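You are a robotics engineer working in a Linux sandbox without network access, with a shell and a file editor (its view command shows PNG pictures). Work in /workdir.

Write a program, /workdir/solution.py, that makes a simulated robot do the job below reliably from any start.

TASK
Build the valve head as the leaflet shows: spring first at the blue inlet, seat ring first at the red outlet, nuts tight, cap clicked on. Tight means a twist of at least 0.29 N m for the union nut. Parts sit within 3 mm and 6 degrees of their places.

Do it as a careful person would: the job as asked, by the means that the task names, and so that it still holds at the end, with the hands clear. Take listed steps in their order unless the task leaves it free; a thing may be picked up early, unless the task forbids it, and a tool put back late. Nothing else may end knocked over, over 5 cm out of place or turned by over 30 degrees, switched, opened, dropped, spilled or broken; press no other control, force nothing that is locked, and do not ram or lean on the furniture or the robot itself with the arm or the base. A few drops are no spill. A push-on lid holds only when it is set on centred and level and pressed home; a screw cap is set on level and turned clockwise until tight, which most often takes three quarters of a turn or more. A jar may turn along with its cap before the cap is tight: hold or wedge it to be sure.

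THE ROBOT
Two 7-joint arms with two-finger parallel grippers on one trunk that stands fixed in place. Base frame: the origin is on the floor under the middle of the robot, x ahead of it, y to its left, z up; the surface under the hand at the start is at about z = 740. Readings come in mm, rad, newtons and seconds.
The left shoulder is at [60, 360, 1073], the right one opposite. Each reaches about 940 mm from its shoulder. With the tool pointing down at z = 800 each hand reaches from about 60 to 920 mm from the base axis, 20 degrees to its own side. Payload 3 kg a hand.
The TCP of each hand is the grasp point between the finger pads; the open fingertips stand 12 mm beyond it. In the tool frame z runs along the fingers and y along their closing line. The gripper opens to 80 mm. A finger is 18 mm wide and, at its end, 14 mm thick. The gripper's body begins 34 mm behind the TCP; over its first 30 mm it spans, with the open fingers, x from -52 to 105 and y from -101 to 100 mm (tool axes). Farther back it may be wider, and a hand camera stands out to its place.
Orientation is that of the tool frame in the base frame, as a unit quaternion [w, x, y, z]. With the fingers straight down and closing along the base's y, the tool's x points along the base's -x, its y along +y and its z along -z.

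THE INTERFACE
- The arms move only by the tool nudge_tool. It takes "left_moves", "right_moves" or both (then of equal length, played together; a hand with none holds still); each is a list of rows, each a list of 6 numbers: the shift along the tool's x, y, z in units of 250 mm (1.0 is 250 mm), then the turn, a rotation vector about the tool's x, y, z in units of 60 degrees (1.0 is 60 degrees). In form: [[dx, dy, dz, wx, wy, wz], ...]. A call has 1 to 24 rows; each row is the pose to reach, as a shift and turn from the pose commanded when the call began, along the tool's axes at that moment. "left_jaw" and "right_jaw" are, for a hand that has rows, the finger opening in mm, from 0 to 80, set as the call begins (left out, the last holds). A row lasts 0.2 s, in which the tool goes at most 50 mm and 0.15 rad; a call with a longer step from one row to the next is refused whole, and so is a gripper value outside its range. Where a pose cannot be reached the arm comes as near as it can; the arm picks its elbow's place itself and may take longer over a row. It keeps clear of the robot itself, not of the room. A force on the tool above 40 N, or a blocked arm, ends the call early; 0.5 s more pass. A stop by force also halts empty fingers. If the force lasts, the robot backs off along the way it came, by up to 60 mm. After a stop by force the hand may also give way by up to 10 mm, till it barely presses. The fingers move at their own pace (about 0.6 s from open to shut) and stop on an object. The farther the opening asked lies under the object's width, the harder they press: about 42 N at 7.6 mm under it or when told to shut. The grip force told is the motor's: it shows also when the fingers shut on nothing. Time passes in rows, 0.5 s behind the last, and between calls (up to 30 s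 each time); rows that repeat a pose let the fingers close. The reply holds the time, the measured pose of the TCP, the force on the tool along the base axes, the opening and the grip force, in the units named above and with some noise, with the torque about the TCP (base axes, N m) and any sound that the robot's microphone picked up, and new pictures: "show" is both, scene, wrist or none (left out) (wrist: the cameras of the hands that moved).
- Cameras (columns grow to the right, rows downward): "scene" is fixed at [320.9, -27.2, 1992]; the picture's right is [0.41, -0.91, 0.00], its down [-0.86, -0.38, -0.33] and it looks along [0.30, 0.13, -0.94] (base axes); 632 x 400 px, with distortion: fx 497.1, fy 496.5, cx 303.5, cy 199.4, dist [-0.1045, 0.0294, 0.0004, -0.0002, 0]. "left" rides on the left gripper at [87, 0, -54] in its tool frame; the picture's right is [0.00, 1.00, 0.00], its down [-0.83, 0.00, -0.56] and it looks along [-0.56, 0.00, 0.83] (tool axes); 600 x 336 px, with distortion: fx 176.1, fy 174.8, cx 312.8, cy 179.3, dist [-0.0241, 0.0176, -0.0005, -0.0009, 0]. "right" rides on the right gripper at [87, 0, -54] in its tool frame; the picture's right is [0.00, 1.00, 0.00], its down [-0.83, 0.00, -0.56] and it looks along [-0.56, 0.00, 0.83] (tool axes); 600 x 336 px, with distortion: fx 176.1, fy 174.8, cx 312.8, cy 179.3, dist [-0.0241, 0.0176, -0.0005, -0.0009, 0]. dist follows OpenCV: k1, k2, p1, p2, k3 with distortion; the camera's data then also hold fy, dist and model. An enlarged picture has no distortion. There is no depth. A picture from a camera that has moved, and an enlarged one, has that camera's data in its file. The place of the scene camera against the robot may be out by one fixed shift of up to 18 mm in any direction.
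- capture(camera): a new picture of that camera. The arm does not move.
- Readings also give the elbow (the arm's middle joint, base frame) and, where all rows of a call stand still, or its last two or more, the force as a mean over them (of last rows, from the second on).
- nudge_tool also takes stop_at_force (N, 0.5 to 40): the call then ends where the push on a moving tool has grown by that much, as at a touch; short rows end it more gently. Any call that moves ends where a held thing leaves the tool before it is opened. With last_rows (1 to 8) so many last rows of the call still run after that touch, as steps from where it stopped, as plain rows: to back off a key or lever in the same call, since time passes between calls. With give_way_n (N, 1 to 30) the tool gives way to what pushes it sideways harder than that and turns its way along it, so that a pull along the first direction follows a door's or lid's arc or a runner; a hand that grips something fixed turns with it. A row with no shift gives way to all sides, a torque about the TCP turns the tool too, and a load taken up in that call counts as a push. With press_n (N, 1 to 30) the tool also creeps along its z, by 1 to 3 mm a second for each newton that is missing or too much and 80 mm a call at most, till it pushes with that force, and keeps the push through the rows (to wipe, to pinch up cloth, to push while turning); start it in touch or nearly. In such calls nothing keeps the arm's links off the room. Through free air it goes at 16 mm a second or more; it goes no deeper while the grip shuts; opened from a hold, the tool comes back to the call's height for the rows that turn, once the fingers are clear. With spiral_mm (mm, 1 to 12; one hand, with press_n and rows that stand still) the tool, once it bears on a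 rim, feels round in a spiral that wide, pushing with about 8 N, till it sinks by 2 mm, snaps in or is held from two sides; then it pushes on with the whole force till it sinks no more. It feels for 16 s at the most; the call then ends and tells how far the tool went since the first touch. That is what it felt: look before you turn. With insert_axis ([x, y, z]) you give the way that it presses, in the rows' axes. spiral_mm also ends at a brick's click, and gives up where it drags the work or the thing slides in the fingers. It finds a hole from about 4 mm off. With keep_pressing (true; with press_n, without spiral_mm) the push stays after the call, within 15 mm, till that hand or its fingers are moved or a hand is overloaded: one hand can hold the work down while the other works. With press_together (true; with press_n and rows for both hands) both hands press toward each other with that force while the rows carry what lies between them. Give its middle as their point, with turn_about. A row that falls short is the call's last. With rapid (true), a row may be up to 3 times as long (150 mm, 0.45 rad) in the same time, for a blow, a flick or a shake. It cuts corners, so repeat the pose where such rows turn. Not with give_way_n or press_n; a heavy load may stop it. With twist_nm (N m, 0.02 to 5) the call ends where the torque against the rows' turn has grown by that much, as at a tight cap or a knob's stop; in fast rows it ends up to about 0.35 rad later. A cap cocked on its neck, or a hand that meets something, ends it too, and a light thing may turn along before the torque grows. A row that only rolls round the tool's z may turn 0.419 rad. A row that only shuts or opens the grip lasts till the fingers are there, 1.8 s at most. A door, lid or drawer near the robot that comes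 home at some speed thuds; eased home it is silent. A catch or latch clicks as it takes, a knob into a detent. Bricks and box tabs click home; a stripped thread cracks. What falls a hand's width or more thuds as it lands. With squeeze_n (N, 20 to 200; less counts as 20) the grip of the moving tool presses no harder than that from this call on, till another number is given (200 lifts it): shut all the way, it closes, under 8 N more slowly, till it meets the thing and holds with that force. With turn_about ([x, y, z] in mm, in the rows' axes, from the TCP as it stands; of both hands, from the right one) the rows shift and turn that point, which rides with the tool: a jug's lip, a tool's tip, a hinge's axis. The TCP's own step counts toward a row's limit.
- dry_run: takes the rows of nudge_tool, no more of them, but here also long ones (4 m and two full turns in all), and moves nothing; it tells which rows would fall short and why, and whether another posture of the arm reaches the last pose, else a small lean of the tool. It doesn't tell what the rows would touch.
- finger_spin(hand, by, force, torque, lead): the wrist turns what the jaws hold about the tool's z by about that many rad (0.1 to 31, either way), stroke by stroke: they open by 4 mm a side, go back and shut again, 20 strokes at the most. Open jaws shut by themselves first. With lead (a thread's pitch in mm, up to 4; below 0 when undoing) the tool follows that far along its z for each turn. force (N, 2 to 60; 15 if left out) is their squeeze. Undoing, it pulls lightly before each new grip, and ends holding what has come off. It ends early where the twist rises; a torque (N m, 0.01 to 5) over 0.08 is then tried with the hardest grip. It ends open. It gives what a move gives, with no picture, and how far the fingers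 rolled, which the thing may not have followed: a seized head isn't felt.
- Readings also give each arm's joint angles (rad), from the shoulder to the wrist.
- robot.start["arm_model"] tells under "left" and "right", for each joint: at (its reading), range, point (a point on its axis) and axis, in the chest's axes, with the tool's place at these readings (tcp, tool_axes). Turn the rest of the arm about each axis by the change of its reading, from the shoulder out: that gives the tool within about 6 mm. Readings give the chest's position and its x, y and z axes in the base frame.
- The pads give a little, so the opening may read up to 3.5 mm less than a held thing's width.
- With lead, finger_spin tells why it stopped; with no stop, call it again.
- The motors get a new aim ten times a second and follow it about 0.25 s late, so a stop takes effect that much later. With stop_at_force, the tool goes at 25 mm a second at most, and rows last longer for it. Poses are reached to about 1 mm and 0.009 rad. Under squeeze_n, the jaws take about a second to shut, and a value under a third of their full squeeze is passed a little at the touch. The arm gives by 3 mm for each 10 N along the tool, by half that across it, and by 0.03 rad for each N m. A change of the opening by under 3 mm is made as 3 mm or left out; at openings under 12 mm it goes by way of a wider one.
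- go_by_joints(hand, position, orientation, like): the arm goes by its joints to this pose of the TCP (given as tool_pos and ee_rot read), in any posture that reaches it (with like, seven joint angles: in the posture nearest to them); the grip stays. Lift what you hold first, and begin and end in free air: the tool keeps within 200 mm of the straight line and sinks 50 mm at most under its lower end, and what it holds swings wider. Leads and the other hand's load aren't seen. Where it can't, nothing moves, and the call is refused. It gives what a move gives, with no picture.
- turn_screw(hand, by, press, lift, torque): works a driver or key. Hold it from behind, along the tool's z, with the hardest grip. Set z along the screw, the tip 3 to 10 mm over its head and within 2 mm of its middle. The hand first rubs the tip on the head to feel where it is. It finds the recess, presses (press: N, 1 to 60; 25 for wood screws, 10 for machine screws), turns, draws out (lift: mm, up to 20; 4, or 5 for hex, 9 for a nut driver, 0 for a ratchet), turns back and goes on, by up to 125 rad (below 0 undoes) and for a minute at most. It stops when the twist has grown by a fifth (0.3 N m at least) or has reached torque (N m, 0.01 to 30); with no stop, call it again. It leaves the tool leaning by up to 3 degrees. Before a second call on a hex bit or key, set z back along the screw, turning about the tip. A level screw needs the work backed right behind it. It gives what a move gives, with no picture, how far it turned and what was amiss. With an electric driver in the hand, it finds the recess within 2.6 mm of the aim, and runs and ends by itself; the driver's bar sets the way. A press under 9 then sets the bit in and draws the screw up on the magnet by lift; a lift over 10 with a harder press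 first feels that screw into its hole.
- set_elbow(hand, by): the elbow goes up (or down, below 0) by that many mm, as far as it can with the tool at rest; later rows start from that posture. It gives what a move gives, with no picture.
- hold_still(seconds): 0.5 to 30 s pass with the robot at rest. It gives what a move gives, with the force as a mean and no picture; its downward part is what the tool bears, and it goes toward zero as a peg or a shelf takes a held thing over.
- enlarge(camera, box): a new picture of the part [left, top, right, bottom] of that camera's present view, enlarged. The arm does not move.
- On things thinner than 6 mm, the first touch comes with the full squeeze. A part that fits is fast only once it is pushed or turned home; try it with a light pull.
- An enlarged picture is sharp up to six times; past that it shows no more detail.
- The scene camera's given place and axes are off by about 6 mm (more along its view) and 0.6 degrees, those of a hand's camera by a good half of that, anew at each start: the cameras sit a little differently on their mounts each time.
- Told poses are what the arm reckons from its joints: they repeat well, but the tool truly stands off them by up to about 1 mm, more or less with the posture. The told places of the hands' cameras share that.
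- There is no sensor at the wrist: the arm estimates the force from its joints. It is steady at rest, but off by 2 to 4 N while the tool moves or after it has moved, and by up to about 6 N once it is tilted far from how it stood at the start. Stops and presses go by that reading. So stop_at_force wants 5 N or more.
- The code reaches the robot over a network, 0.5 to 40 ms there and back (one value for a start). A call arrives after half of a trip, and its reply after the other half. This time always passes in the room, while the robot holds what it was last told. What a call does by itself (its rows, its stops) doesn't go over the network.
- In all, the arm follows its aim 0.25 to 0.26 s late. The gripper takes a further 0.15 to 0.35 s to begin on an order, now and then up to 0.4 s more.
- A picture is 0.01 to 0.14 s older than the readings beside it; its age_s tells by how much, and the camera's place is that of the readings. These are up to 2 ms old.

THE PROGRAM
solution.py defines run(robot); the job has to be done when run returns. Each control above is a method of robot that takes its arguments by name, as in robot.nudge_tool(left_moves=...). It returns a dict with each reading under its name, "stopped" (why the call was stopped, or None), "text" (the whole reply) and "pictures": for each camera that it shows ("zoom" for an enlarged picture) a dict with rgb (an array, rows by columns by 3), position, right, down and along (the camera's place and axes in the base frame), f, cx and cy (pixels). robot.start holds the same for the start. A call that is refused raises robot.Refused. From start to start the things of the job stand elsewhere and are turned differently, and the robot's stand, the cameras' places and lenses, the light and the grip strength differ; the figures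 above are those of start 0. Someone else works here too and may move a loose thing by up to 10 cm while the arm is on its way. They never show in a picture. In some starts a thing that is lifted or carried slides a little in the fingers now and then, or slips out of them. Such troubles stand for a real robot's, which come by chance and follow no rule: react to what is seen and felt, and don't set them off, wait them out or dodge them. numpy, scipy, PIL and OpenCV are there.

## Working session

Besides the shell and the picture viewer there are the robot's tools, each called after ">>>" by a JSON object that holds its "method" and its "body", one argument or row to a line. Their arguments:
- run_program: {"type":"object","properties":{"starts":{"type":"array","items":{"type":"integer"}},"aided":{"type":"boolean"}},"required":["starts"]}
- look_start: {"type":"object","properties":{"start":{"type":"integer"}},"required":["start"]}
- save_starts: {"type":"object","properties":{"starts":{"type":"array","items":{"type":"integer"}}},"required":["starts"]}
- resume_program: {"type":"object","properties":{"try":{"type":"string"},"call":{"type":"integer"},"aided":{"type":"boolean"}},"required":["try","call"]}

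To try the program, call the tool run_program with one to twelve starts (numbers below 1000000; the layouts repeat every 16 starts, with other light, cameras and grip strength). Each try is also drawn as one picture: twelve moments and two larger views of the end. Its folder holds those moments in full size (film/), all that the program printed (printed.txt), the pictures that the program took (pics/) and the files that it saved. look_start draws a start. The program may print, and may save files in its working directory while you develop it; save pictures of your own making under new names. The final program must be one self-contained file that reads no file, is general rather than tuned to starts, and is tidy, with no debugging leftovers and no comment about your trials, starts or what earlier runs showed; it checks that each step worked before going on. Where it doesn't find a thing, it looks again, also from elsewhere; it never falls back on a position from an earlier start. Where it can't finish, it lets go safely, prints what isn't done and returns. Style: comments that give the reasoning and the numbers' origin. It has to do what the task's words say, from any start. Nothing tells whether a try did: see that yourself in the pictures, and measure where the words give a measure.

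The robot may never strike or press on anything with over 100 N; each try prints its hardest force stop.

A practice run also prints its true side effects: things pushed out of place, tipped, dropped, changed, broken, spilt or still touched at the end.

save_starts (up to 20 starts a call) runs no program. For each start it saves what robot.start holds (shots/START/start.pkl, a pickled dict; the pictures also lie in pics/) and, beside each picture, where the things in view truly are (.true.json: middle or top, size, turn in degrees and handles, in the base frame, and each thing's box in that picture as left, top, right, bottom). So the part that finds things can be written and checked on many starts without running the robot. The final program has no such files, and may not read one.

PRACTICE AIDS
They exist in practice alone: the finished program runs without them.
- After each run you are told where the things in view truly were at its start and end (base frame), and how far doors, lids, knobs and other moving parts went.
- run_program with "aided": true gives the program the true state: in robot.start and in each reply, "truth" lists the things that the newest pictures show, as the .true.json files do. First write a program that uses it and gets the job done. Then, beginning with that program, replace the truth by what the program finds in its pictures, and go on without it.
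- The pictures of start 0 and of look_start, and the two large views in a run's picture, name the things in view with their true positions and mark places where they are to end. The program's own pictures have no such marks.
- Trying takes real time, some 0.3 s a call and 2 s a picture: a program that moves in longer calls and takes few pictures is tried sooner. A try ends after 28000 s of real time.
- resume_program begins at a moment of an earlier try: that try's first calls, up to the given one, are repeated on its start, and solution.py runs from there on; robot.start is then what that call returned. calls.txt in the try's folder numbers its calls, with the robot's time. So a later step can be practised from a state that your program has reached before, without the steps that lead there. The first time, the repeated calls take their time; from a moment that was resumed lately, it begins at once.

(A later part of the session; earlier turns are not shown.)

```bash
cd /workdir; cat src/c_bench.py
```

```text
# ---------------------------------------------------------------- the bench

def morph(mask, operation, size):
    return cv2.morphologyEx(mask.astype(np.uint8), operation, np.ones(size)) > 0


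class Bench:
    """What is known of the bench, on a grid of 2 mm: its height, its free mat, the things on it."""
    CORNER, CELL, SIZE = np.array([200.0, -700.0]), 2.0, (500, 700)

    def __init__(self):
        self.top = 740.0        # as told, till a fingertip has measured it
        self.loose, self.rack = [], None
        self.stacks = {}        # by colour: the port, then what has been fitted to it
        self.surveys = {}       # by hand: its newest pictures of the whole bench
        self.places = np.dstack(np.meshgrid(*map(np.arange, self.SIZE), indexing="ij")) * self.CELL + self.CORNER
        self.tall = np.zeros(self.SIZE)             # the height of leaflets and walls
        self.fence = np.zeros(self.SIZE)            # the same over the floor, widened by 12 mm
        self.clutter = np.zeros(self.SIZE, bool)    # where something else lies on the mat
        self.edge = np.zeros(self.SIZE, bool)       # before the bench's front edge
        self.bare = np.zeros(self.SIZE, bool)       # where there has been mat, or a part of this job

    @property
    def fitted(self):
        return [thing for stack in self.stacks.values() for thing in stack]

    def listed(self, shape):
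        return [thing for thing in self.loose if thing.shape is shape]

    def note(self, thing):
        """List a loose part; it is no longer something unknown on the mat."""
        self.loose.append(thing)
        under = self.distance(thing.at) < thing.extent[0] + 10
        self.clutter &= ~under
        self.bare |= under

    def neighbours(self, thing):
        """The other things that may hide a part of this one."""
        return [other for other in self.loose + self.fitted if other is not thing and norm(other.at - thing.at) < 130]

    def cell(self, points):
        index = np.round((points[..., :2] - self.CORNER) / self.CELL).astype(int)
        return tuple(np.moveaxis(index.clip(0, np.array(self.SIZE) - 1), -1, 0))

    def distance(self, point):
        return np.hypot(self.places[..., 0] - point[0], self.places[..., 1] - point[1])

    def cells(self, height):
        return np.dstack([self.places, np.full(self.SIZE, self.top + height)])

    def from_above(self, view, colour, height):
        """The view's mask of that colour, laid on the cells at that height over the bench."""
        return view.sample(view.paint(colour), self.cells(height))

    def cover(self, views):
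        """The share of the views in which something hides the mat, at the height of a part's middle."""
        seen = sum(view.shows(self.cells(10)) for view in views)
        return 1 - sum(self.from_above(view, "mat", 10) for view in views) / np.maximum(seen, 1)

    def chart(self):
        """Mark what is not mat. Areas broader than the body (90 mm) are leaflets, walls or unseen."""
        views = [view for views in self.surveys.values() for view in views]
        mat = sum(self.from_above(view, "mat", 0) for view in views) > 0.6
        mat = morph(mat, cv2.MORPH_OPEN, (3, 3))
        flat = morph(mat, cv2.MORPH_CLOSE, (1, 11))     # closes over the strips of tape
        broad = morph(~flat, cv2.MORPH_OPEN, (45, 45))
        # Before the bench's front edge there is only air. A leaflet leans back from its foot by
        # about 25 degrees, so a broad thing is taken to rise by 2.4 mm for each mm behind its front,
        # which makes a wall too tall to pass over. What no picture shows is as tall as a leaflet.
        behind_edge = (np.cumsum(flat, 0) > 20) | (flat.sum(0) <= 20)
        seen = np.any([view.shows(self.cells(0)) for view in views], axis=0)
        self.tall = np.minimum(np.cumsum(broad & behind_edge, 0) * self.CELL * 2.4, np.where(seen, 900, 330)) * broad
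        self.fence = self.widen(self.top + self.tall, 12)
        self.bare |= morph(self.cover(views) < 0.2, cv2.MORPH_ERODE, (5, 5))
        self.clutter = ~mat
        self.clutter[broad & ~behind_edge] = False
        self.edge = ~behind_edge

    def find(self, shape, views, lift=0.0, colour=None):
        """Things of that shape with their foot `lift` over the bench, the best match first.

        Places where the colour lies in a ring of the right size, and not round about it, are
        tried against the outline in the two nearest views, each alone: that needs no calibration.
        """
        radius, height = shape.face
        rings = [abs(np.hypot(*np.indices((41, 41)) - 20) * self.CELL - r) < 2.5 for r in (radius, shape.radius + 8)]
        kernel = rings[0] / rings[0].sum() - rings[1] / rings[1].sum()
        share = np.max([cv2.filter2D(self.from_above(view, colour or shape.colour, lift + height), -1, kernel)
                        for view in views], axis=0) * (self.tall == 0) * (self.body(self.cells(0), 4) == 0)
        found = []
        for _ in range(12):
            if share.max() < 0.06:
                break
            guess = Thing(shape, [*self.places.reshape(-1, 2)[share.argmax()], self.top + lift + shape.height / 2])
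            share[self.distance(guess.at) < shape.radius + 6] = 0
            brim = guess.placed(circle(shape.radius, height - shape.height / 2, 12)[0])
            clear = [view for view in views if view.unhidden(brim, self.fitted).mean() > 0.7]
            matches = []
            for view in sorted(clear, key=lambda view: norm(view.eye - guess.at))[:2]:
                matches.append(search(guess, [view], 8, self.fitted, step=1.0))
                matches[-1].score *= min(1, 2 * colour_share(matches[-1], view, self.fitted))
            if matches:
                best = max(matches, key=lambda thing: thing.score)
                found.append(Thing(shape, best.at, best.axes, np.mean([best.score] + [m.score for m in matches])))
        return sorted(found, key=lambda thing: -thing.score)

    def find_body(self, views):
        """The two ports, by their coloured bands; they stand 92 mm apart. False if not seen."""
        stacks, self.stacks = self.stacks, {}
        pairs = [pair for pair in itertools.product(*(self.find(PORT, views, 0, c)[:3] for c in ("blue", "red")))
                 if abs(norm(pair[0].at - pair[1].at) - 92) < 8]
        self.stacks = stacks
        if not pairs:
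            return False
        for colour, port in zip(("blue", "red"), max(pairs, key=lambda pair: pair[0].score + pair[1].score)):
            self.shift(self.stacks.setdefault(colour, [port]), port.at - self.stacks[colour][0].at)
        return True

    def find_rack(self, views):
        """It runs along the bench, and shows as a white strip of its size with mat all round."""
        white = np.max([self.from_above(view, "white", 6) for view in views], axis=0) * (self.tall == 0)
        share = 1.7 * ndimage.uniform_filter(white, (30, 106)) - ndimage.uniform_filter(white, (40, 116))
        at = np.r_[self.places.reshape(-1, 2)[share.argmax()], self.top]
        views = sorted(views, key=lambda view: norm(view.eye - at))[:3]
        rack = max((refine(search(Thing(RACK, at, turn(UP * yaw)), views, 10, step=1.4), views, turns(UP))
                    for yaw in (0, 180)), key=lambda thing: thing.score)
        if rack.score > 0.3:
            self.rack = rack

    def body(self, points, margin):
        """Its height under the points, with everything widened by the margin: a block of 148 by
        54 by 28 mm, the two ports, and a stub at the left of the way from inlet to outlet."""
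        if not self.stacks:
            return 0 * points[..., 0]
        blue, red = (stack[0].at for stack in self.stacks.values())
        along = unit(level(red - blue))
        u, v = abs((points - (blue + red) / 2) @ along), (points - blue) @ np.cross(UP, along)
        block = (u < 74 + margin) & (abs(v) < 27 + margin) | (u < 13 + margin) & (abs(v - 27) < 14 + margin)
        return np.maximum(28 * block, PORT.height * (np.hypot(u - 46, v) < PORT.radius + margin))

    def ground(self, points, margin):
        """The height of the mat, the rack or the body under the points."""
        rack = RACK.relief(self.rack.own(points), margin) if self.rack else 0
        return self.top + np.maximum(rack, self.body(points, margin))

    def standing(self, shape, at):
        """A part that stands on the mat there."""
        return Thing(shape, level(at) + UP * (self.top + shape.height / 2))

    def stands(self, thing):
        """Whether it stands upright on the mat, as far as pictures tell."""
        return thing.tilt < 8 and abs(thing.foot[2] - self.top) < 2.5 and self.ground(thing.at, 6) == self.top

    def fits_in(self, thing):
        """Whether a part could be there: not in the ground, and not where another one is."""
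        points = thing.placed(thing.shape.outline(300 * UP)[0])
        others = self.neighbours(thing)
        sunk = points[:, 2] < np.minimum(self.ground(points, -2), self.top + 28) - 3
        for other in others:
            sunk |= other.shape.contains(other.own(points))
        return sunk.mean() < 0.1 and all(norm(other.at - thing.at) > 12 for other in others)

    def identify(self, shape, near, reach, views):
        """A part within reach of that place, however it lies and on whatever; None if there is none.

        Every orientation is sought in each view at the heights of the mat, the block and the ports.
        A single view hardly tells the height, so each find is then slid along its ray till all agree."""
        found, lifts = [], (4, 30, 60) if self.body(near, reach) else (4,)
        for view, axes, lift in itertools.product(views, lies(shape), lifts):
            guess = Thing(shape, near, axes)
            guess.at[2] = self.top + lift + guess.extent[1]
            guess = search(guess, [view], reach, step=2.0, spun=False)
            ray = (view.eye - guess.at) / (view.eye - guess.at)[2]
            moves, matcher = np.array(shifts(*np.outer(np.arange(-16, 17), ray))), Matcher(guess, views)
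            scores = matcher.scores(moves, 1.4)
            found.append(matcher.moved(moves[scores.argmax()], scores.max()))
        matches = []
        for guess in [thing for thing in sorted(found, key=lambda thing: -thing.score) if self.fits_in(thing)][:8]:
            others = self.neighbours(guess)
            for size in (1, 0.5):
                freedoms = shifts(1.5 * size * UP) + turns(*8 * size * guess.axes.T[:2]) * (shape is not BALL)
                guess = refine(search(guess, views, 3, others), views, freedoms, others)
            if self.fits_in(guess) and np.median([colour_share(guess, view, others) for view in views]) > 0.25:
                matches.append(guess)
        return max((thing for thing in matches if thing.score > 0.4), key=lambda thing: thing.score, default=None)

    def strays(self, views):
        """The places where something that isn't listed has come to lie on the mat."""
        seen = np.any([view.shows(self.cells(10)) for view in views], axis=0)
        new = self.cover(views) * seen * self.bare * (self.heights(6, 0) <= self.top + 1)
        new = ndimage.gaussian_filter(new, 3)
        return list(self.cells(0)[(new > 0.25) & (new == ndimage.maximum_filter(new, 25))])

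    def room(self, without=None):
        """How far each cell is from anything that isn't bare mat."""
        free = (self.heights(0, without=without) <= self.top + 1) & ~self.edge
        return ndimage.distance_transform_edt(free) * self.CELL

    @staticmethod
    def shift(stack, by):
        for thing in stack:
            thing.at = thing.at + by

    def take_stock(self, views, wanted, mistaken):
        """List the loose parts anew; `wanted` holds the shape of each part still to be fitted."""
        if not self.rack:
            self.find_rack(views)
        self.clutter &= (self.body(self.cells(0), 22) == 0) & (self.ground(self.cells(0), 12) == self.top)
        # The gaskets lie on a rack, 6 to 14 mm up. Where shapes compete for a place, the larger
        # has an advantage: the hole of a nut may pass for a ball, but not the other way round.
        found = [thing for shape in set(wanted) for lift in ((11, 0) if shape is GASKET else (0,))
                 for thing in self.find(shape, views, lift) if thing.score > 0.4
                 and not any(other.shape is shape and norm(level(other.at - thing.at)) < 9 for other in mistaken)]
        found.sort(key=lambda thing: -thing.score - 0.01 * max(thing.shape.radius, 18))
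        found += [thing for thing in self.loose if not any(view.shows(thing.at, 30) for view in views)]
        self.loose = []
        for thing in found:
            if len(self.listed(thing.shape)) < wanted.count(thing.shape) and all(
                    norm(level(thing.at - other.at)) > 0.8 * (thing.shape.radius + other.shape.radius)
                    for other in self.loose):
                self.note(thing)

    def heights(self, margin, clutter=70, without=None, astray=0):
        """Height map with everything widened by the margin, and the loose parts by `astray` more.
        What isn't known is as tall as the tallest things on the bench, the ports and the valves next door."""
        heights = self.top + np.max([self.body(self.cells(0), 0), self.tall, clutter * self.clutter], axis=0)
        if not (without and without.shape is GASKET):      # its grip is fitted to the rack more finely
            heights = np.maximum(heights, self.ground(self.cells(0), 1))
        for thing in self.loose + self.fitted:
            if thing is not without:
                under = self.distance(thing.at) < thing.extent[0] + 1 + astray * (thing in self.loose)
                heights[under] = np.maximum(heights[under], thing.at[2] + thing.extent[1])
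        return self.widen(heights, margin)

    def widen(self, heights, margin):
        size = 2 * round(margin / self.CELL) + 1
        return cv2.dilate(heights.astype(np.float32), cv2.getStructuringElement(cv2.MORPH_ELLIPSE, (size, size)))

    def overlap(self, heights, at, axes, points):
        """How far a tool with these points would have to rise to be clear."""
        points = points @ axes.T + at
        return float((heights[self.cell(points)] - points[:, 2]).max())
```

```bash
cd /workdir; sed -n 1,430p src/d_job.py
```

```text
# ---------------------------------------------------------------- the job

# The leaflet's steps, each with the height of the fitted part's middle over the bench (the port's
# floor and the parts' heights added up). The outlet's nut goes on before the inlet's.
Step = collections.namedtuple("Step", "shape colour height")
STEPS = [Step(*step) for step in (
    (SPRING, "blue", 24.5), (RING, "red", 20), (BALL, "blue", 41), (BALL, "red", 33), (RING, "blue", 53),
    (SPRING, "red", 49), (GASKET, "blue", 62), (GASKET, "red", 62), (TAIL, "blue", 86.5), (NOZZLE, "red", 91),
    (NUT, "red", 67), (NUT, "blue", 67), (CAP, "red", 113))]

# tips: the fingertips' height over the part's foot; width: what the gripper reads on it; sink: how
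# far the foot goes into the port (the cap: over the nozzle) before it is let go; slack: by how
# much it may stop short of that. The fingers can't follow into a port, so small parts are held
# high up and sunk till the tips reach the rim. The flanges and the nut come to rest 2 mm in.
# A gasket is squashed to 24 mm to get a hold on it, and springs back as it drops into its recess.
Hold = collections.namedtuple("Hold", "tips width sink slack")
HOLDS = {SPRING: Hold(11, 28.5, 10, 3), RING: Hold(8, 28.5, 8, 2.5), BALL: Hold(7, 20.5, 7, 3),
         GASKET: Hold(0, 24, 0, 2), TAIL: Hold(22, 19.8, 3, 3.8), NOZZLE: Hold(14, 18.2, 3, 3.8),
         NUT: Hold(11, 53, 2.5, 4), CAP: Hold(6, 18.2, 12, 4)}

Grip = collections.namedtuple("Grip", "hand at axes gap")
PITCHES = 0, 10, -10, 15, -15, 20, -20, 25, -25, 32, -32, -40, -48      # a leaning hand reaches farther
LEANS = -48, 25         # the farthest pitches at which the hand can bring its fingertips to the mat
# What the fingertips sweep as they close on a gasket from 45 mm to 24, from the point between them.
STROKE = np.array(list(itertools.product(np.linspace(-9, 9, 13), np.r_[-36.5:-12:11j, 12:36.5:11j], [0])))


class Job:
    def __init__(self, robot):
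        self.rig, self.bench = Rig(robot), Bench()
        self.hands = Hand(self.rig, "left"), Hand(self.rig, "right")
        self.hand = None            # the one at work; the other is parked
        self.main = self.hands[0]   # the one that reaches both ports
        self.steps = list(STEPS)    # those still to do
        self.ready = False          # whether the load sits in the fingers as the port needs it
        self.delivered = False      # whether this step's part may be in the port by now
        self.looks = 0              # how many surveys and hunts have been made
        self.trails = {}            # by shape: where a part was last seen before it went missing
        self.mistaken = []          # what a survey has shown in this step that wasn't there
        self.bad_grips = []         # those that have failed in this step
        self.clearance = 10         # kept under the hand and its load on the way

    # ------------------------------------------------------------ getting about

    def use(self, hand):
        """Park the other arm beside the trunk, and bring this one over the bench."""
        if hand is not self.hand:
            self.park(self.hands[hand is self.hands[0]])
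            self.hand = hand
            hand.sweep([(self.lookout(hand), DOWN)] * 2)
            if hand.mat is None:
                view = hand.look(level(hand.at) + UP * self.bench.top, 150)
                hand.mat = np.median(tint(view.rgb)[..., :2], axis=(0, 1))

    def lookout(self, hand):
        """A place over the near half of the bench, higher than anything that stands there."""
        return np.array([520.0, 160.0 * hand.sign, self.bench.top + 280])

    def park(self, hand):
        if hand is self.hand:
            self.travel(self.lookout(hand), DOWN)
        hand.sweep([(np.array([400.0, 340.0 * hand.sign - 40, self.bench.top + 300]), DOWN)])

    def route(self, at, axes, outline):
        """The poses of the lowest way there, and how high each must be at least.

        Someone may have moved a loose part by 100 mm since it was seen, so the hand keeps over
        it that far round. Where it would swing into a leaflet or a wall, it draws back before it
        turns; only where that doesn't help does it pass closer than 12 mm.
        """
        hand, start, end = self.hand, self.hand.aim, (at, axes)
        back = [(p + 130 * unit(level(self.lookout(hand) - p)), r) for p, r in (start, end)]
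        for margin in (12, 6, 0):
            heights, routes = self.bench.heights(margin, astray=90), []
            for corners in ([start, end], [start, back[0], end], [start, back[1], end], [start, *back, end]):
                poses = [start] + [pose for leg in zip(corners, corners[1:]) for pose in hand.line(*leg, 20, 7)]
                floor = np.array([p[2] + self.clearance + self.bench.overlap(heights, p, r, outline) for p, r in poses])
                cost = max(floor.max(), start[0][2], at[2], self.bench.top + 165) + 10 * len(corners)
                routes.append((cost, poses, floor))
            _, poses, floor = min(routes, key=lambda route: route[0])
            if floor.max() < self.bench.top + 320 + self.clearance:
                return poses, floor
        raise Mishap("a wall or a leaflet is in the hand's way")

    def travel(self, at, axes, jaw=None):
        """Go there with room to spare all round, ending higher if need be. A load is carried low."""
        hand, start = self.hand, self.hand.aim
        poses, floor = self.route(at, axes, hand.outline(jaw))
        last = max(at[2], floor[-1])
        floor = ndimage.maximum_filter1d(floor, 3)
        floor[[0, -1]] = np.maximum(floor[[0, -1]], [start[0][2], last])
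        if hand.load:
            floor = ndimage.grey_closing(floor, 7, mode="nearest")
        else:
            floor = np.maximum(floor, [p[2] for p, _ in poses])
            floor = np.minimum(np.maximum.accumulate(floor), np.maximum.accumulate(floor[::-1])[::-1])
        way = [(level(p) + UP * z, r) for (p, r), z in zip(poses, floor)]
        # The arm lags by a quarter of a second; repeated poses keep it from cutting the corners.
        arrived = ((floor[0] < start[0][2] + 2 or hand.move(*way[0], step=25))
                   and hand.sweep([*way[1:], way[-1], *[(level(at) + UP * last, axes)] * 2]))
        self.check_grip()
        if not arrived:
            if self.clearance > 10:
                hand.unwind(self.lookout(hand))
            self.clearance = min(self.clearance + 20, 50)
            raise Mishap("the arm was stopped on its way")
        if jaw is not None:
            hand.open(jaw)

    def attains(self, at, axes):
        """Whether the working hand can get to that pose, well clear of leaflets and walls."""
        return self.hand.reaches(at, axes) and self.bench.overlap(self.bench.fence, at, axes, HULL) < 0

    def view(self, target, axes, distance, slant, radius):
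        self.travel(viewpoint(target, axes, distance, slant), axes)
        return self.hand.look(target, radius)

    # ------------------------------------------------------------ getting to know the bench

    def survey(self):
        """Overlapping pictures of all that this arm can reach, the last row leaning to see farther.
        Each survey is taken from places a little aside from those of the one before."""
        views, aside = [], -30 * abs(toward(50 * self.looks) - EX) * [0.8, self.hand.sign, 0]
        self.looks += 1
        for row, (x, pitch) in enumerate(((440, 0), (570, 0), (700, 0), (810, 22))):
            for y in (360 if row else 310, 160, -30)[::(-1) ** row]:
                target = np.array([x, y * self.hand.sign, self.bench.top]) + aside
                axes = posture(0, pitch)
                if self.bench.overlap(self.bench.fence, viewpoint(target, axes, 346, 15), axes, HULL) < 40:
                    views.append(self.view(target, axes, 346, 15, 150))
        self.bench.surveys[self.hand] = views
        self.bench.chart()
        return views

    def take_stock(self, views):
        self.bench.take_stock(views, [step.shape for step in self.steps], self.mistaken)

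    def begin(self):
        """Find the body, calibrate the camera on it, touch it for its height, and list the parts."""
        bench = self.bench
        for hand in self.hands:
            self.use(hand)
            views = self.survey()
            if bench.find_body(views):
                break
        else:
            raise Mishap("the valve body is nowhere to be seen")
        port, sights = self.sight_port()
        self.calibrate(port, sights, 4.0)
        self.touch(port)
        self.calibrate(port, sights, 0.15)
        for view in views:
            view.correct(hand.mount)
        bench.chart()
        bench.find_body(views)
        self.take_stock(views)
        self.main = next((hand for hand in self.hands if all(
            hand.reaches(stack[0].at + 45 * UP, posture(0)) for stack in bench.stacks.values())), hand)

    def landmark(self, stack):
        """What shows best where a port is: its rim, or the nut that covers that."""
        return next((thing for thing in stack if thing.shape is NUT), stack[0])

    def sight_port(self):
        """Pictures of the nearer port from all sides, from near and far, and with the tool leaning."""
        hand = self.hand
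        mark = min(map(self.landmark, self.bench.stacks.values()), key=lambda thing: norm(thing.at - hand.shoulder))
        sights = []
        for yaw, pitch, distance, slant in ((0, 0, 230, 20), (0, 0, 130, 8), (70, 0, 140, 35), (0, 20, 150, 25),
                                            (0, -20, 150, 42), (-70, 0, 140, 35), (0, 0, 140, 35)):
            axes = posture(heading(mark.at - hand.shoulder) + yaw, pitch)
            if self.attains(viewpoint(mark.top, axes, distance, slant), axes):
                sights.append(self.view(mark.top, axes, distance, slant, 42))
        return mark, sights

    def calibrate(self, mark, sights, height_doubt):
        """Find the camera's error on its mount that makes all the sights agree on the mark's top."""
        hand = self.hand
        for _ in range(2):
            seen = []
            for view in sights:
                view.correct(hand.mount)
                others, ray = self.bench.neighbours(mark), unit(mark.top - view.eye)
                match = refine(search(mark, [view], 14, others), [view], shifts(4 * ray), others)
                if match.score > 0.45:
                    seen.append((view, (match.top - view.eye) @ view.axes))
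            if len(seen) < 4:
                raise Mishap("the port doesn't show well enough to calibrate the camera")

            def errors(x):
                # Doubts: the mount as told; a sight 0.25 mm across the ray and 1 mm along it.
                errors = [x[:3] / 3.5, x[3:6] / 0.35, [(x[8] - mark.top[2]) / height_doubt]]
                for view, own in seen:
                    view.correct(x[:6])
                    error = (x[6:] - view.eye) @ view.axes - own
                    errors.append((error - 0.75 * (error @ unit(own)) * unit(own)) / 0.25)
                return np.concatenate(errors)

            x = least_squares(errors, np.r_[hand.mount, mark.top], loss="soft_l1", f_scale=2).x
            hand.mount, hand.calibrated = x[:6], True
            stack = next(stack for stack in self.bench.stacks.values() if mark in stack)
            self.bench.shift(stack, (x[6:] - mark.top) * [1, 1, height_doubt > 1])

    def touch(self, port):
        """Set both fingertips on the port's rim: a picture tells heights less well than that."""
        hand, axes = self.hand, self.hand.aim[1]
        self.travel(port.top + UP * (TIP + 10), axes, jaw=27)
        if hand.feel(port.top + UP * (TIP - 8), step=1.5, force=6):
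            raise Mishap("the fingertips found no rim on the port")
        self.bench.top = hand.at[2] - TIP - PORT.height
        for stack in self.bench.stacks.values():
            stack[0].at[2] = self.bench.top + PORT.height / 2

    def employ(self, hand):
        """Take up work with that hand, calibrating its camera the first time."""
        self.use(hand)
        if not hand.calibrated:
            self.calibrate(*self.sight_port(), 0.15)

    def hunt(self, shape, near, reach):
        """Look at a place from three sides for a part that may have fallen over, or onto something."""
        hand, target = self.hand, level(near) + UP * (self.bench.top + 20)
        self.looks += 1
        bearing = heading(target - hand.shoulder) + 25 * (self.looks % 3 - 1)
        poses = [(posture(bearing + yaw), 150 + 1.5 * reach, slant)
                 for yaw, slant in ((60, 25), (0, 2), (-60, 25), (0, 42), (-30, 42), (30, 42))]
        poses = [pose for pose in poses if self.attains(viewpoint(target, *pose), pose[0])][:3]
        views = [self.view(target, *pose, reach + 30) for pose in poses]
        thing = self.bench.identify(shape, target, reach, views) if len(views) > 1 else None
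        if thing:
            thing = self.bench.standing(shape, thing.at) if self.bench.stands(thing) else thing
            thing.certain = True
            self.bench.note(thing)
        return thing

    def doubt(self, thing):
        """Look for a listed part anew from close by."""
        self.bench.loose.remove(thing)
        if not self.hunt(thing.shape, thing.at, 24):
            self.forget(thing.shape, thing.at)
            self.mistaken.append(thing)

    def locate(self, shape):
        """The nearest part of that shape. If none is listed, survey the bench again, then hunt at what
        is new on the mat, where the part went missing and round the body; then the same with the other arm."""
        bench = self.bench
        for hand in (None, self.main, *self.hands[::-1], *self.hands[::-1]):
            if hand:
                self.employ(hand)
                views = self.survey()
                self.take_stock(views)
                ports = [stack[0].at for stack in bench.stacks.values()]
                trail = self.trails.get(shape, ports[0])
                places = [(at, 28) for at in sorted(bench.strays(views), key=lambda at: norm(at - trail))[:3]]
                places += [(at, 58) for at in sorted(ports, key=lambda at: norm(at - trail))]
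                places += [(trail, 50)] * all(norm(level(at - trail)) > 40 for at in ports)
                for near, reach in places:
                    if bench.listed(shape) or self.hunt(shape, near, reach):
                        break
            if bench.listed(shape):
                return min(bench.listed(shape), key=lambda thing: norm(thing.at - self.hand.at))
        raise Failure(f"no {shape.name} is to be seen")

    def forget(self, shape, at):
        """A part has gone missing there: strike all of its shape off the list, so that they are sought anew."""
        self.trails[shape] = at
        self.bench.loose = [thing for thing in self.bench.loose if thing.shape is not shape]

    # ------------------------------------------------------------ picking up

    def grip_at(self, hand, thing, axes):
        """The grip with these axes, and a cost for what it lacks."""
        shape = thing.shape
        if thing.tilt > 50:
            # One that has fallen over is taken round its middle (the nozzle where it is still
            # thick), or as little higher as keeps the fingertips off the ground.
            at, y = thing.foot + min(shape.height / 2, 23) * thing.axis, axes[:, 1]
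            gap = max(HOLDS[shape].width + 12, 2 * shape.radius + 6)
            swept = at + np.vstack([fingers(gap), fingers(HOLDS[shape].width)]) @ axes.T
            rise = max((self.bench.ground(swept, 3) - swept[:, 2]).max() + 1.5, 0) / (1 - y[2] ** 2)
            return Grip(hand, at + rise * (UP - y * y[2]), axes, gap), 3 * max(rise - 7, 0) ** 2 + 20 * abs(y[2])
        if shape is not GASKET:
            at = thing.foot + HOLDS[shape].tips * thing.axis - TIP * axes[:, 2]
            return Grip(hand, at, axes, HOLDS[shape].width + 22), 0
        # A gasket is 4 mm thick, and pops out from under fingertips that take in less than 3 of them
        # on its lower side. Rails and cups stand in their way, so places a little aside are tried too.
        aside = np.array(list(itertools.product(range(-7, 8), range(-4, 5, 2), [0])))
        tips = thing.at + aside @ axes.T
        swept = tips[:, None] + STROKE @ axes.T
        droop = shape.radius * abs(thing.axis @ axes[:, 1])
        depth = np.minimum((swept[..., 2] - self.bench.ground(swept, 1.2)).min(1) - 0.4, droop + 3)
        tips -= depth[:, None] * UP
        costs = (6 * np.maximum(droop + 2.5 - depth, 0) ** 2 + 1.5 * droop + 0.7 * abs(aside[:, 1])
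                 + (((thing.at - tips) @ axes[:, 0]) / 4) ** 4)
        return Grip(hand, tips[costs.argmin()] - TIP * axes[:, 2], axes, 45), costs.min()

    @staticmethod
    def postures(thing):
        """The tool's axes worth trying. A part that lies is taken across its axis, if need be from
        a little aside. If it leans, the closing line leans with it, as far as there is room for that."""
        if 50 < thing.tilt < 130:
            return [turn(roll * thing.axis) @ posture(heading(thing.axis) + flip, pitch)
                    for roll, flip, pitch in itertools.product(range(-24, 25, 8), (0, 180), PITCHES)]
        lines = [(yaw, toward(yaw + 90)) for yaw in range(-180, 180, 10)]
        return [turn_onto(y, unit(y - share * thing.axis * (thing.axis @ y))) @ posture(yaw, pitch)
                for pitch, (yaw, y), share in itertools.product(PITCHES, lines, (0, 0.6, 1)[:1 + 2 * (thing.tilt > 3)])]

    def plan(self, thing):
        """The best grip: within reach, with room round the hand, and if it can be, ready to insert."""
        bench = self.bench
        solid = [bench.heights(margin, 0, thing) for margin in (2, 6, 10, 16)]
        unknown = bench.heights(6, 70, thing)
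        options = []
        for hand, axes in itertools.product(self.hands, self.postures(thing)):
            at = thing.at - 8 * axes[:, 2]
            if hand.reaches(at, axes) and hand.reaches(at + 70 * UP, axes) and abs(axes[2, 1]) < 0.6:
                direct = angle(axes[:, 2], -UP) < 0.5 and hand is self.main and thing.tilt < 6
                cost = 8 * (not direct) + 8 * (hand is not self.main) + 7 * (hand is not self.hand)
                cost += 0.2 * angle(axes[:, 2], -UP) + 0.012 * norm(turn_of(axes @ hand.axes.T))
                cost += 0.006 * abs(hand.split(at, axes)[0])
                cost += 6 * sum(norm(turn_of(axes @ bad.axes.T)) < 25 for bad in self.bad_grips)
                # The tilt that is left when the hand has leant as far as it can to stand the part up.
                left = min(angle(posture(0, lean) @ axes.T @ thing.axis, UP) for lean in (*LEANS, 0))
                cost += 0.7 * max(left - 24, 0)
                options.append((cost, hand, axes))
        best = 200, None        # a grip that lacks more would hardly take hold
        for cost, hand, axes in sorted(options, key=lambda option: option[0]):
            if cost >= best[0]:
                break
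            grip, lack = self.grip_at(hand, thing, axes)
            outline = np.vstack([HULL, fingers(grip.gap)]) - UP
            met = [bench.overlap(heights, grip.at, axes, outline) > 0 for heights in (*solid, unknown)]
            eye = grip.at + 55 * UP + axes @ CAMERA
            hidden = bench.overlap(solid[1], thing.at, np.eye(3), np.linspace(0, eye - thing.at, 30)[3:]) > 0
            cost += lack + np.dot(met, (np.inf if met[0] else 0, 12, 4, 2, 3)) + 5 * hidden
            best = min(best, (cost, grip), key=lambda option: option[0])
        if best[1] is None:
            (self.shove if thing.certain else self.doubt)(thing)
            raise Mishap(f"there was no room to take the {thing.shape.name}")
        return best[1]

    def shove(self, thing):
        """Push a part by 30 to 80 mm with the shut fingers, the way that leaves it the most room."""
        bench, tool, tips = self.bench, np.vstack([HULL, fingers(0)]), fingers(0)[fingers(0)[:, 2] == TIP]
        narrow, wide, room = bench.heights(0, 0, thing), bench.heights(2, 0, thing), bench.room(thing)
        skin = thing.placed(thing.shape.outline(300 * UP)[0])
        options = []
        for bearing, yaw, pitch, aside in itertools.product(range(0, 360, 15), range(0, 360, 90),
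                                                            (0, 20, -20, -35), (0, 8, -8)):
            way, axes = toward(bearing), posture(bearing + yaw, pitch)
            pads = (tips - TIP * UP) @ axes.T
            behind = ((skin - thing.at) @ way).min() - (pads @ way).max() - 5
            start = (thing.at + behind * way + aside * np.cross(UP, way) - TIP * axes[:, 2]
                     - UP * (pads[:, 2].min() + thing.extent[1] / 2))
            steps = np.outer(np.arange(0, 81, 10), way)
            rises = np.maximum.accumulate([max(bench.overlap(wide, start + step, axes, tool) + 1, 0) for step in steps])
            low = rises < 0.8 * thing.extent[1]
            for hand in self.hands if low.sum() > 3 else ():
                step, rise, path = steps[low][-1], rises[low][-1], skin + steps[low, None]
                if hand.reaches(start + 40 * UP, axes) and hand.reaches(start + step, axes):
                    cost = (600 * (narrow[bench.cell(path)] > path[..., 2] + 4).mean() + abs(pitch) / 4 + abs(aside)
                            + rise - min(room[bench.cell(thing.at + step)], 60) + 10 * (hand is not self.hand)
                            + 30 * sum(norm(level(bad.at - start)) < 20 for bad in self.bad_grips))
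                    options.append((cost, Grip(hand, start + rise * UP, axes, 0), step))
        if not options:
            raise Failure(f"the {thing.shape.name} lies where the fingers can't get at it")
        _, push, step = min(options, key=lambda option: option[0])
        self.bad_grips.append(push)
        self.employ(push.hand)
        self.travel(push.at + 40 * UP, push.axes, jaw=0)
        if self.hand.feel(push.at, step=3):
            self.hand.feel(push.at + step, step=3)
            self.hand.move(self.hand.aim[0] - 4 * unit(step))
        self.forget(thing.shape, thing.at + step)

    def examine(self, thing):
        """Look at a loose part from close by and put its place right."""
        hand, bench, shape, others = self.hand, self.bench, thing.shape, self.bench.neighbours(thing)
        views = [hand.look(thing.at, thing.extent[0] + 22)]
        if shape is not GASKET and bench.stands(thing):
            match = refine(search(thing, views, 14, others), views, (), others)
        else:
            # It may lean on something, at a height that only a second look from the side can tell.
            guesses = [thing] + [Thing(shape, thing.at, axes) for axes in lies(shape)[:7] if shape is GASKET]
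            match = max((search(guess, views, 14, others) for guess in guesses), key=lambda match: match.score)
            leans = turns(*6 * match.axes.T[:2]) * (shape is not BALL)
            freedoms = leans + shifts(4 * unit(match.at - views[0].eye))
            match = refine(match, views, freedoms, others)
            if match.score > 0.4:
                at, axes = hand.aim
                poses = [(at - back * unit(level(at - hand.shoulder)), turn(UP * yaw) @ axes)
                         for back in (25, 45, 65) for yaw in (-50, 50)]
                self.travel(*next((pose for pose in poses if self.attains(*pose)), poses[-1]))
                views.append(hand.look(match.at, match.extent[0] + 22))
                match = refine(match, views, freedoms, others)
            if shape is GASKET:
                # Where that has it within 2 mm of resting on something, it does rest there.
                underside = match.placed(np.vstack([circle(r, -2, 48)[0] for r in (12.5, 15, 17.5)]))
                afloat = (underside[:, 2] - bench.ground(underside, 0)).min()
                if abs(afloat) < 2:
                    match.at[2] -= afloat
                    match = refine(match, views, turns(EX, EY), others)
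        likely = match.score > 0.5 and colour_share(match, views[0], others) > 0.25
        if not (likely or thing.certain and match.score > 0.35):
            self.bad_grips.append(Grip(hand, *hand.aim, hand.gap))
            self.doubt(thing)
            raise Mishap(f"the {shape.name} is not where and as it was thought to be")
        thing.at, thing.axes = match.at, match.axes

    def pick(self, shape):
        thing = self.locate(shape)
        grip = self.plan(thing)
        for _ in range(3):
            self.employ(grip.hand)
            self.travel(grip.at + 55 * UP, grip.axes, jaw=grip.gap)
            self.examine(thing)
            before, grip = grip, self.plan(thing)
            if grip.hand is before.hand:
                break
        hand, bench = self.hand, self.bench
        if shape is GASKET or norm(turn_of(grip.axes @ before.axes.T)) > 1 or norm(grip.at - before.at) > 8:
            # Look once more from this very posture, in which the arm's small errors cancel.
            self.travel(grip.at + 40 * UP, grip.axes, jaw=grip.gap)
            view, others = hand.look(thing.at, thing.extent[0] + 22), bench.neighbours(thing)
            match = refine(search(thing, [view], 4, others), [view], (), others)
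            thing.at, thing.axes = match.at, match.axes
            if shape is GASKET and bench.rack and RACK.relief(bench.rack.own(thing.at), 25) > 0:
                bench.rack = refine(bench.rack, [view], (), [thing])
```

```bash
cd /workdir; sed -n 430,838p src/d_job.py
```

```text
                bench.rack = refine(bench.rack, [view], (), [thing])
            grip = self.grip_at(hand, thing, grip.axes)[0]
        self.bad_grips.append(grip)
        hand.move(level(grip.at) + UP * hand.aim[0][2], grip.axes)
        if hand.feel(grip.at + 10 * UP, step=5):
            hand.settle(grip.at + 10 * UP, grip.axes, 0.6 if shape is GASKET else 1.0)
            if hand.feel(grip.at, step=2, force=6) and shape is GASKET:
                hand.settle(grip.at, grip.axes, 0.5)
        if hand.at[2] - grip.at[2] > (1.9 if shape is GASKET else 3):
            self.forget(shape, thing.at)
            raise Mishap(f"the fingers met something above the {shape.name}")
        self.close_on(thing, grip)
        self.bad_grips.pop()

    def squash(self, grip):
        """Close on a gasket, which takes 3 N. If it takes more, a finger has met the rack: then try
        a little higher. With a cup or a rail's end in its hole, the gasket can't give at all, and
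        gives suddenly once it is lifted off that; so it is drawn aside as it comes off, and let go."""
        hand = self.hand
        for _ in range(3):
            at = hand.at
            hand.play([hand.aim] * 2, trust=0, jaw=HOLDS[GASKET].width, squeeze_n=20)
            if hand.read("grip_force") < 6 and norm(hand.at - at) < 1.5:
                return
            if abs(hand.gap - 34.8) < 1:
                steps = ((0, 5), (0, 8), (12, 12), (30, 14), (40, 14))
                hand.play([(hand.aim[0] - back * EX + up * UP, grip.axes) for back, up in steps])
                hand.open(grip.gap)
                self.forget(GASKET, hand.at)
                raise Mishap("the gasket had to be unhooked from the rack")
            hand.open(grip.gap)
            hand.settle(at + 0.9 * UP, grip.axes, 0.4)
        raise Mishap("the rack is in the way of the fingers")

    def close_on(self, thing, grip):
        """Shut the fingers, and note how the part sits in them while its height is still known."""
        hand, shape, others = self.hand, thing.shape, self.bench.neighbours(thing)
        if shape is GASKET:
            self.squash(grip)
        else:
            hand.shut(20)
        if abs(hand.gap - HOLDS[shape].width) > 2.2 or hand.read("grip_force") < 1:
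            hand.open(grip.gap)
            raise Mishap(f"the fingers did not close on the {shape.name} as they should")
        self.bench.loose.remove(thing)
        # The fingers centre it and square it up along their closing line.
        y = hand.axes[:, 1]
        at, axis = thing.at + y * ((hand.at - thing.at) @ y), unit(thing.axis - y * (thing.axis @ y))
        view = hand.look(at, thing.extent[0] + 12)
        if shape is GASKET:
            held, freedoms = Thing(OVAL, at, np.c_[np.cross(y, axis), y, axis]), turns(5 * y)
        else:
            held, freedoms = Thing(shape, at, turn_onto(thing.axis, axis) @ thing.axes), ()
        hand.held = refine(search(held, [view], 3, others), [view], freedoms, others)
        hand.load_gap = hand.gap
        self.ready = (hand is self.main and angle(hand.axes[:, 2], -UP) < 2 and hand.held.tilt < 6
                      and (shape is GASKET or self.bench.stands(thing)))

    def check_grip(self):
        """Notice a part that has slipped out. Close to its port, it may well have fallen in."""
        hand = self.hand
        if hand.load and (hand.gap < hand.load_gap - 2.5 or hand.read("grip_force") < 0.8):
            step, hand.load = self.steps[0], None
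            self.forget(step.shape, hand.at)
            self.delivered = norm(level(hand.at - self.due(step).at)) < 50
            raise Mishap(f"the {step.shape.name} slipped out of the fingers")

    def check_load(self):
        """See how the part sits in the fingers now. One picture can't tell a slide along the
        fingers from one across them, so a part that has slid is no longer ready for the port."""
        hand, held = self.hand, self.hand.held
        view = hand.look(held.at, held.extent[0] + 14)
        y = hand.axes[:, 1]
        plane = unit(np.cross(y, held.at - view.eye)), 0.3 * y
        freedoms = turns(5 * y) * (held.shape is not BALL)
        match = refine(search(held, [view], 7, plane=plane, spun=False), [view], freedoms, plane=plane)
        lean = angle(match.axis, -hand.axes[:, 2]) - 5 * (held.shape in (SPRING, OVAL))     # these show it less well
        if abs((match.at - held.at) @ plane[0]) > (3 if held.shape is BALL else 1.1) or lean > 3.5:
            hand.held, self.ready = match, False
        else:
            hand.held = Thing(held.shape, held.at + y * ((match.at - held.at) @ y) / 2, held.axes)

    def rise(self, axes):
        """How high the TCP is when the load rests on the mat, or the fingertips are just off it."""
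        load = self.hand.load
        lowest = Thing(load.shape, axes @ load.at, axes @ load.axes)
        return max(lowest.extent[1] - lowest.at[2], 1.2 - (fingers(60) @ axes[2]).min())

    def free_places(self, pitch, leans):
        """Bare places on the mat that the main hand reaches, the best first. With each come the pose
        that sets the load down there and the axes to look from; there is also room for the `leans`."""
        hand, bench, room = self.hand, self.bench, self.bench.room()
        ports = np.mean([stack[0].at for stack in bench.stacks.values()], axis=0)
        # Nearer is better, but not at the cost of room for the fingers and, by the ports, the hand.
        costs = (bench.distance(hand.at) + 6 * np.maximum(55 - room, 0) + 6 * np.maximum(140 - bench.distance(ports), 0)
                 + 1e4 * ((bench.distance(self.main.shoulder) > 740) | (room < 30)))
        heights, outline = bench.heights(14, 0), np.vstack([HULL, fingers(60)])
        # The hand is to turn little, and to point away from the shoulder if it leans.
        outward = unit(level(hand.at - hand.shoulder))
        yaws = sorted(range(-180, 180, 10),
                      key=lambda yaw: -toward(yaw + 90) @ hand.axes[:, 1] - 2 * posture(yaw, pitch)[:, 2] @ outward)
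        for _ in range(150):
            spot = np.r_[bench.places.reshape(-1, 2)[costs.argmin()], bench.top]
            costs[bench.distance(spot) < 20] = np.inf
            for yaw in yaws:
                axes, upright = posture(yaw, pitch), posture(yaw, max(pitch, 0))
                poses = [(spot - level(axes @ hand.load.at) + self.rise(axes) * UP, axes),
                         (viewpoint(spot, upright, 130, 28), upright),
                         *((spot + 17 * UP, posture(yaw, lean)) for lean in leans)]
                if all(hand.reaches(*pose) and bench.overlap(heights, *pose, outline) < 1 for pose in poses):
                    yield spot, poses[0], upright
                    costs[bench.distance(spot) < 60] = np.inf
                    break

    def vacant(self, spot, axes):
        """Whether a fresh picture shows bare mat round the spot."""
        radius = self.hand.held.extent[0] + 12
        view = self.view(spot, axes, 130, 28, radius + 10)
        points = np.vstack([spot + circle(r, 0, 30)[0] for r in np.arange(3, radius, 4)])
        points = points[view.unhidden(points, [self.hand.held])]
        return len(points) == 0 or view.sample(view.paint("mat"), points[None]).mean() > 0.8

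    def set_down(self):
        """Stand the load upright on free mat, where the main hand can take it from straight above.

        One that had fallen over is turned up as far as the hand can lean, and tips the last 35
        degrees by itself. If that isn't enough, it is laid where the hand can lean both ways."""
        hand, bench, shape = self.hand, self.bench, self.steps[0].shape
        self.travel(hand.aim[0] + 15 * UP, hand.aim[1])
        self.check_load()
        tilts = {pitch: angle(posture(0, pitch) @ hand.load.axis, UP) for pitch in range(-62, 36)
                 if self.rise(posture(0, pitch)) + (HULL @ posture(0, pitch)[2]).min() > 1.5}
        least = min(tilts.values())
        wanted = 95 if 35 < least < 90 else 0
        # Leaning by more than 52 degrees is hard on the arm's reach, and is left for when much is gained.
        pitch = min(tilts, key=lambda pitch: (tilts[pitch] - wanted) ** 2 / 60 + max(-52 - pitch, 0))
        places = itertools.islice(self.free_places(pitch, LEANS if least > 35 else ()), 4)
        at, axes = next((pose for spot, pose, upright in places if self.vacant(spot, upright)), (None, None))
        if at is None:
            self.take_stock(self.survey())
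            raise Mishap("there is no free place on the mat")
        self.travel(at + 25 * UP, axes)
        hand.feel(at + 6 * UP, step=5)
        hand.feel(at - 0.3 * UP, step=3, force=6)
        self.check_grip()
        if hand.at[2] > at[2] + 12:
            raise Mishap(f"the {shape.name} met something above the mat")
        held = hand.held
        self.release()
        bench.note(Thing(shape, held.at, held.axes) if least > 35 else bench.standing(shape, held.foot))

    def release(self):
        hand = self.hand
        gap = 46 if hand.load.shape is OVAL else hand.gap + 9
        hand.load = None
        hand.open(gap)
        hand.move(hand.aim[0] + 14 * UP, step=5)

    # ------------------------------------------------------------ fitting

    def window(self, colour):
        """The yaws, clockwise, at which the gripper's bar stays 30 degrees clear of the other port:
        if they are within reach, those with the camera on the side away from it."""
        port, other = (self.bench.stacks[c][0].at for c in sorted(self.bench.stacks, key=lambda c: c != colour))
        return max(([yaw for yaw in heading(other - port) + flip + np.arange(60, -61, -10)
                     if self.main.reaches(port + 50 * UP, posture(yaw))] for flip in (0, 180)),
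                   key=lambda yaws: min(len(yaws), 11))

    def align(self, colour):
        """Put the port's place right from a picture, and return the point where the next part enters."""
        stack = self.bench.stacks[colour]
        mark = self.landmark(stack)
        view = self.hand.look(mark.top, 45)
        others = self.bench.neighbours(mark) + [self.hand.held] * bool(self.hand.load)
        match = refine(search(mark, [view], 14, others), [view], (), others)
        if match.score < 0.45:
            self.bench.find_body(self.survey())
            raise Mishap(f"the {colour} port is no longer where it was")
        self.bench.shift(stack, match.at - mark.at)
        if not (self.hand.load and self.hand.load.shape is CAP):
            return stack[0].top
        nozzle = next(thing for thing in stack if thing.shape is NOZZLE)
        return refine(nozzle, [view], turns(EX, EY), [mark, self.hand.held]).top

    def insert(self, shape, colour):
        """Sink the load into the port; it is let go only if it went in."""
        hand, stack, yaws = self.hand, self.bench.stacks[colour], self.window(colour)
        axes = posture(yaws[0] if shape is NUT else yaws[len(yaws) // 2])
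        highest = max(thing.top[2] for thing in stack)

        def tcp(foot):
            return foot - axes @ hand.load.foot

        def check():
            self.check_grip()
            self.check_load()
            if not self.ready:
                raise Mishap(f"the {shape.name} has slid in the fingers")

        self.travel(tcp(level(stack[0].at) + UP * max(stack[0].top[2] + 42, highest + 22)), axes)
        check()
        mouth = self.align(colour)
        above = tcp(level(mouth) + UP * (highest + 3))
        goal = tcp(mouth - UP * HOLDS[shape].sink)
        goal[2] = max(goal[2], stack[0].top[2] + TIP + 0.3)
        hand.move(level(above) + UP * hand.aim[0][2], axes)
        if hand.feel(above, step=5):
            hand.settle(above, axes)
            check()
            self.delivered = True
            if shape is NUT and hand.feel(tcp(mouth + 3 * UP), step=3):
                hand.settle(tcp(mouth + 3 * UP), axes)
            # A chamfer may stop the first push while it draws the part to the middle.
            for _ in range(2):
                if hand.at[2] - goal[2] > 0.8:
                    hand.feel(level(hand.aim[0]) + UP * goal[2], step=2, force=6, trust=0)
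        self.check_grip()
        if hand.at[2] - goal[2] > HOLDS[shape].slack:
            raise Mishap(f"the {shape.name} did not go into the {colour} port")
        if shape is GASKET:
            hand.settle(goal, axes)
        self.release()

    def screw(self, colour):
        """Run the nut down in strokes, then tighten it in small steps with the twist read at rest.

        The thread (2 mm pitch) runs freely for three turns, and the twist then grows by about
        0.045 N m a degree. The reading is off by up to 0.2 N m, so when it shows the nut tight,
        6 degrees more make sure of that. Bearing down keeps the body from turning along.
        """
        hand, yaws, turned, slowly = self.hand, self.window(colour), 0.0, False
        # Any lower, and the gripper's bar would stand on the nozzle.
        at = self.bench.stacks[colour][0].top + UP * 19.6
        self.travel(at + 40 * UP, posture(yaws[0]), jaw=64)
        hand.feel(at)
        while turned < 5.5 * 360:
            yaw = yaws[0]
            hand.move(at, posture(yaw), jaw=64)
            hand.settle(at, posture(yaw), 0.6)
            hand.shut(60)
            if abs(hand.gap - HOLDS[NUT].width) > 2.5:
                raise Mishap(f"the fingers did not close on the {colour} nut")
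            middle, tight = hand.aim[0], False
            while yaw > yaws[-1] + 1 and not tight:
                slowly |= turned + yaw - yaws[-1] > 2.75 * 360
                step = 10 if slowly else yaw - yaws[-1]
                yaw, turned = yaw - step, turned + step
                if slowly:
                    hand.move(middle - 4 * UP, posture(yaw), turn_step=3, trust=0)
                    if hand.read("torque")[2] > 0.35:
                        hand.move(middle - 4 * UP, posture(yaw - 6), turn_step=2, trust=0)
                        yaw, tight = yaw - 6, hand.read("torque")[2] > 0.35
                elif not hand.move(middle - UP * step / 180, posture(yaw), trust=0, twist_nm=0.5):
                    slowly = True
                    break
            hand.move(hand.at, hand.axes, trust=0)      # ease off before the fingers open
            hand.open(64)
            if tight:
                hand.move(at + 40 * UP, step=10)
                return
        raise Mishap(f"the {colour} nut does not get tight")

    def click(self, cap):
        """Press the cap home with the shut fingertips; it takes about 11 N, and the arm gives 0.4 mm a newton."""
        hand, axes = self.hand, self.hand.aim[1]
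        self.travel(cap.top + UP * (TIP + 12), axes)
        hand.open(0)
        hand.feel(cap.top + UP * (TIP - 3), step=2, force=6)
        at = hand.at
        for depth in (7, 10, 13):
            hand.move(at - UP * depth, step=1.5, trust=0)
            if "snap" in self.rig.heard:
                break
        hand.move(at + UP * 15, step=4, trust=0)
        if "snap" not in self.rig.heard:
            raise Mishap("the cap did not click")

    def due(self, step):
        """The part where the leaflet wants it."""
        return Thing(step.shape, level(self.bench.stacks[step.colour][0].at) + UP * (self.bench.top + step.height))

    def inspect(self, step, raised=(0,), turned=0):
        """The part as a picture shows it at its place, or by one of the `raised` heights over that.
        The port's place is put right from the same picture. Parts in the port are seen from above."""
        stack, yaws = self.bench.stacks[step.colour], self.window(step.colour)
        inside = self.due(step).top[2] < stack[0].top[2]
        poses = [(posture(yaws[len(yaws) // 2] + turned + more), 125, 4 if inside else 30)
                 for more in (0, 45, -45, 90, -90, 135, -135, 180)]
        target = stack[0].top if inside else self.due(step).at
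        pose = next((p for p in poses if self.attains(viewpoint(target, *p), p[0])), poses[0])
        view = self.view(target, *pose, 38)
        if inside:
            port = refine(search(stack[0], [view], 4), [view])
            self.bench.shift(stack, (port.at - stack[0].at) * (port.score > 0.45))
        freedoms = [] if inside else shifts(2 * UP) + turns(3 * EX, 3 * EY)
        matches = [search(Thing(step.shape, self.due(step).at + UP * height), [view], 5, stack) for height in raised]
        return max((refine(match, [view], freedoms, stack) for match in matches),
                   key=lambda match: match.score - 0.004 * match.at[2])

    def prod(self, step):
        """Push down a spring or ring that hangs in the bore, with one finger in and one outside.
        The finger widens toward its root, and fits down to 22 mm under the rim."""
        port, yaws = self.bench.stacks[step.colour][0], self.window(step.colour)
        axes = posture(yaws[len(yaws) // 2])
        over = port.top + 19.5 * axes[:, 1] + UP * (TIP + 5)
        self.travel(over + 10 * UP, axes, jaw=22)
        self.hand.settle(over, axes)
        self.hand.feel(level(over) + UP * (TIP + max(self.due(step).top[2], port.top[2] - 22)), step=3)
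        self.hand.move(over, step=5)

    def centre(self, gasket, colour):
        """Push a gasket that rides on the rim into its recess, by closing to its width just over the rim."""
        hand, port = self.hand, self.bench.stacks[colour][0]
        at = port.top + UP * (TIP + 0.8)
        options = [posture(yaw) for yaw in range(-180, 180, 10) if hand.reaches(at, posture(yaw))]
        axes = max(options, key=lambda axes: abs(axes[:, 1] @ (gasket.at - port.at)))
        self.travel(at + 10 * UP, axes, jaw=56)
        hand.feel(at, step=2)
        hand.settle(at, axes)
        hand.open(34)
        hand.open(46)
        hand.move(at + 14 * UP, step=5)

    def confirm(self, step):
        """See that the part lies in the port as it should, and help it there if it doesn't."""
        shape, colour, _ = step
        port = self.bench.stacks[colour][0]
        raised = {SPRING: (0, 10, 20, 30, 40), RING: (0, 10, 20, 30, 40), NUT: (0, 6)}.get(shape, (0,))
        raised = [height for height in raised if self.due(step).foot[2] + height < port.top[2] + 2 or not height]
        for turned in (0, 60, -60, 0):
            seen = self.inspect(step, raised, turned)
            off = seen.at - self.due(step).at
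            if seen.score < 0.4:
                continue
            if shape in (SPRING, RING) and off[2] > 15:
                self.prod(step)
            elif shape is GASKET and norm(off) > 1.2:
                self.centre(seen, colour)
            elif shape.colour not in ("metal", "yellow") or (seen.tilt < 3 and norm(level(seen.foot - port.at)) < 2.2):
                return
        self.delivered = False
        if seen.score > 0.4 and shape in (TAIL, NOZZLE, NUT, CAP):
            self.bench.note(seen)
            raise Mishap(f"the {shape.name} sits askew on the {colour} port")
        if seen.score > 0.4:
            raise Failure(f"the {shape.name} is stuck in the {colour} port")
        self.forget(shape, port.top)
        raise Mishap(f"the {shape.name} is not in the {colour} port")

    def fit(self, step):
        """One step of the leaflet, with fresh attempts for as long as they may help."""
        shape, colour, _ = step
        self.bad_grips, self.mistaken, self.rig.heard, self.clearance, self.delivered = [], [], "", 10, False
        for _ in range(24):
            try:
                if not (self.hand.load or self.delivered):
                    self.pick(shape)
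                if self.hand.load:
                    self.delivered = False
                    if not self.ready:
                        self.set_down()
                        continue
                    self.insert(shape, colour)
                self.confirm(step)
                if shape is NUT:
                    self.screw(colour)
                    if self.inspect(step, (0, 6)).at[2] > self.due(step).at[2] + 3:
                        raise Failure(f"the {colour} nut has jammed on its way down")
                if shape is CAP:
                    self.click(self.due(step))
                    self.confirm(step)
                self.bench.stacks[colour].append(self.due(step))
                return
            except Mishap as mishap:
                print(f"Trying again: {mishap}.")
        raise Failure(f"the {shape.name} could not be fitted to the {colour} port")

    def attempt(self, action, times):
        """Do that, trying again after a mishap; False if it never went well."""
        for _ in range(times):
            try:
                action()
                return True
            except Mishap as mishap:
                print(f"Trying again: {mishap}.")
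        return False

    def withdraw(self):
        """Put down what is still held, and take the hand away."""
        if self.hand.load:
            self.set_down()
        self.park(self.hand)

    def run(self):
        try:
            if not self.attempt(self.begin, 3):
                raise Failure("the work could not be begun")
            while self.steps:
                self.fit(self.steps[0])
                self.steps.pop(0)
            print("The valve head is built.")
        except Failure as failure:
            print(f"Giving up: {failure}. Not done:",
                  ", ".join(f"{shape.name} at the {colour} port" for shape, colour, _ in self.steps))
        self.attempt(self.withdraw, 3)


def run(robot):
    Job(robot).run()
```

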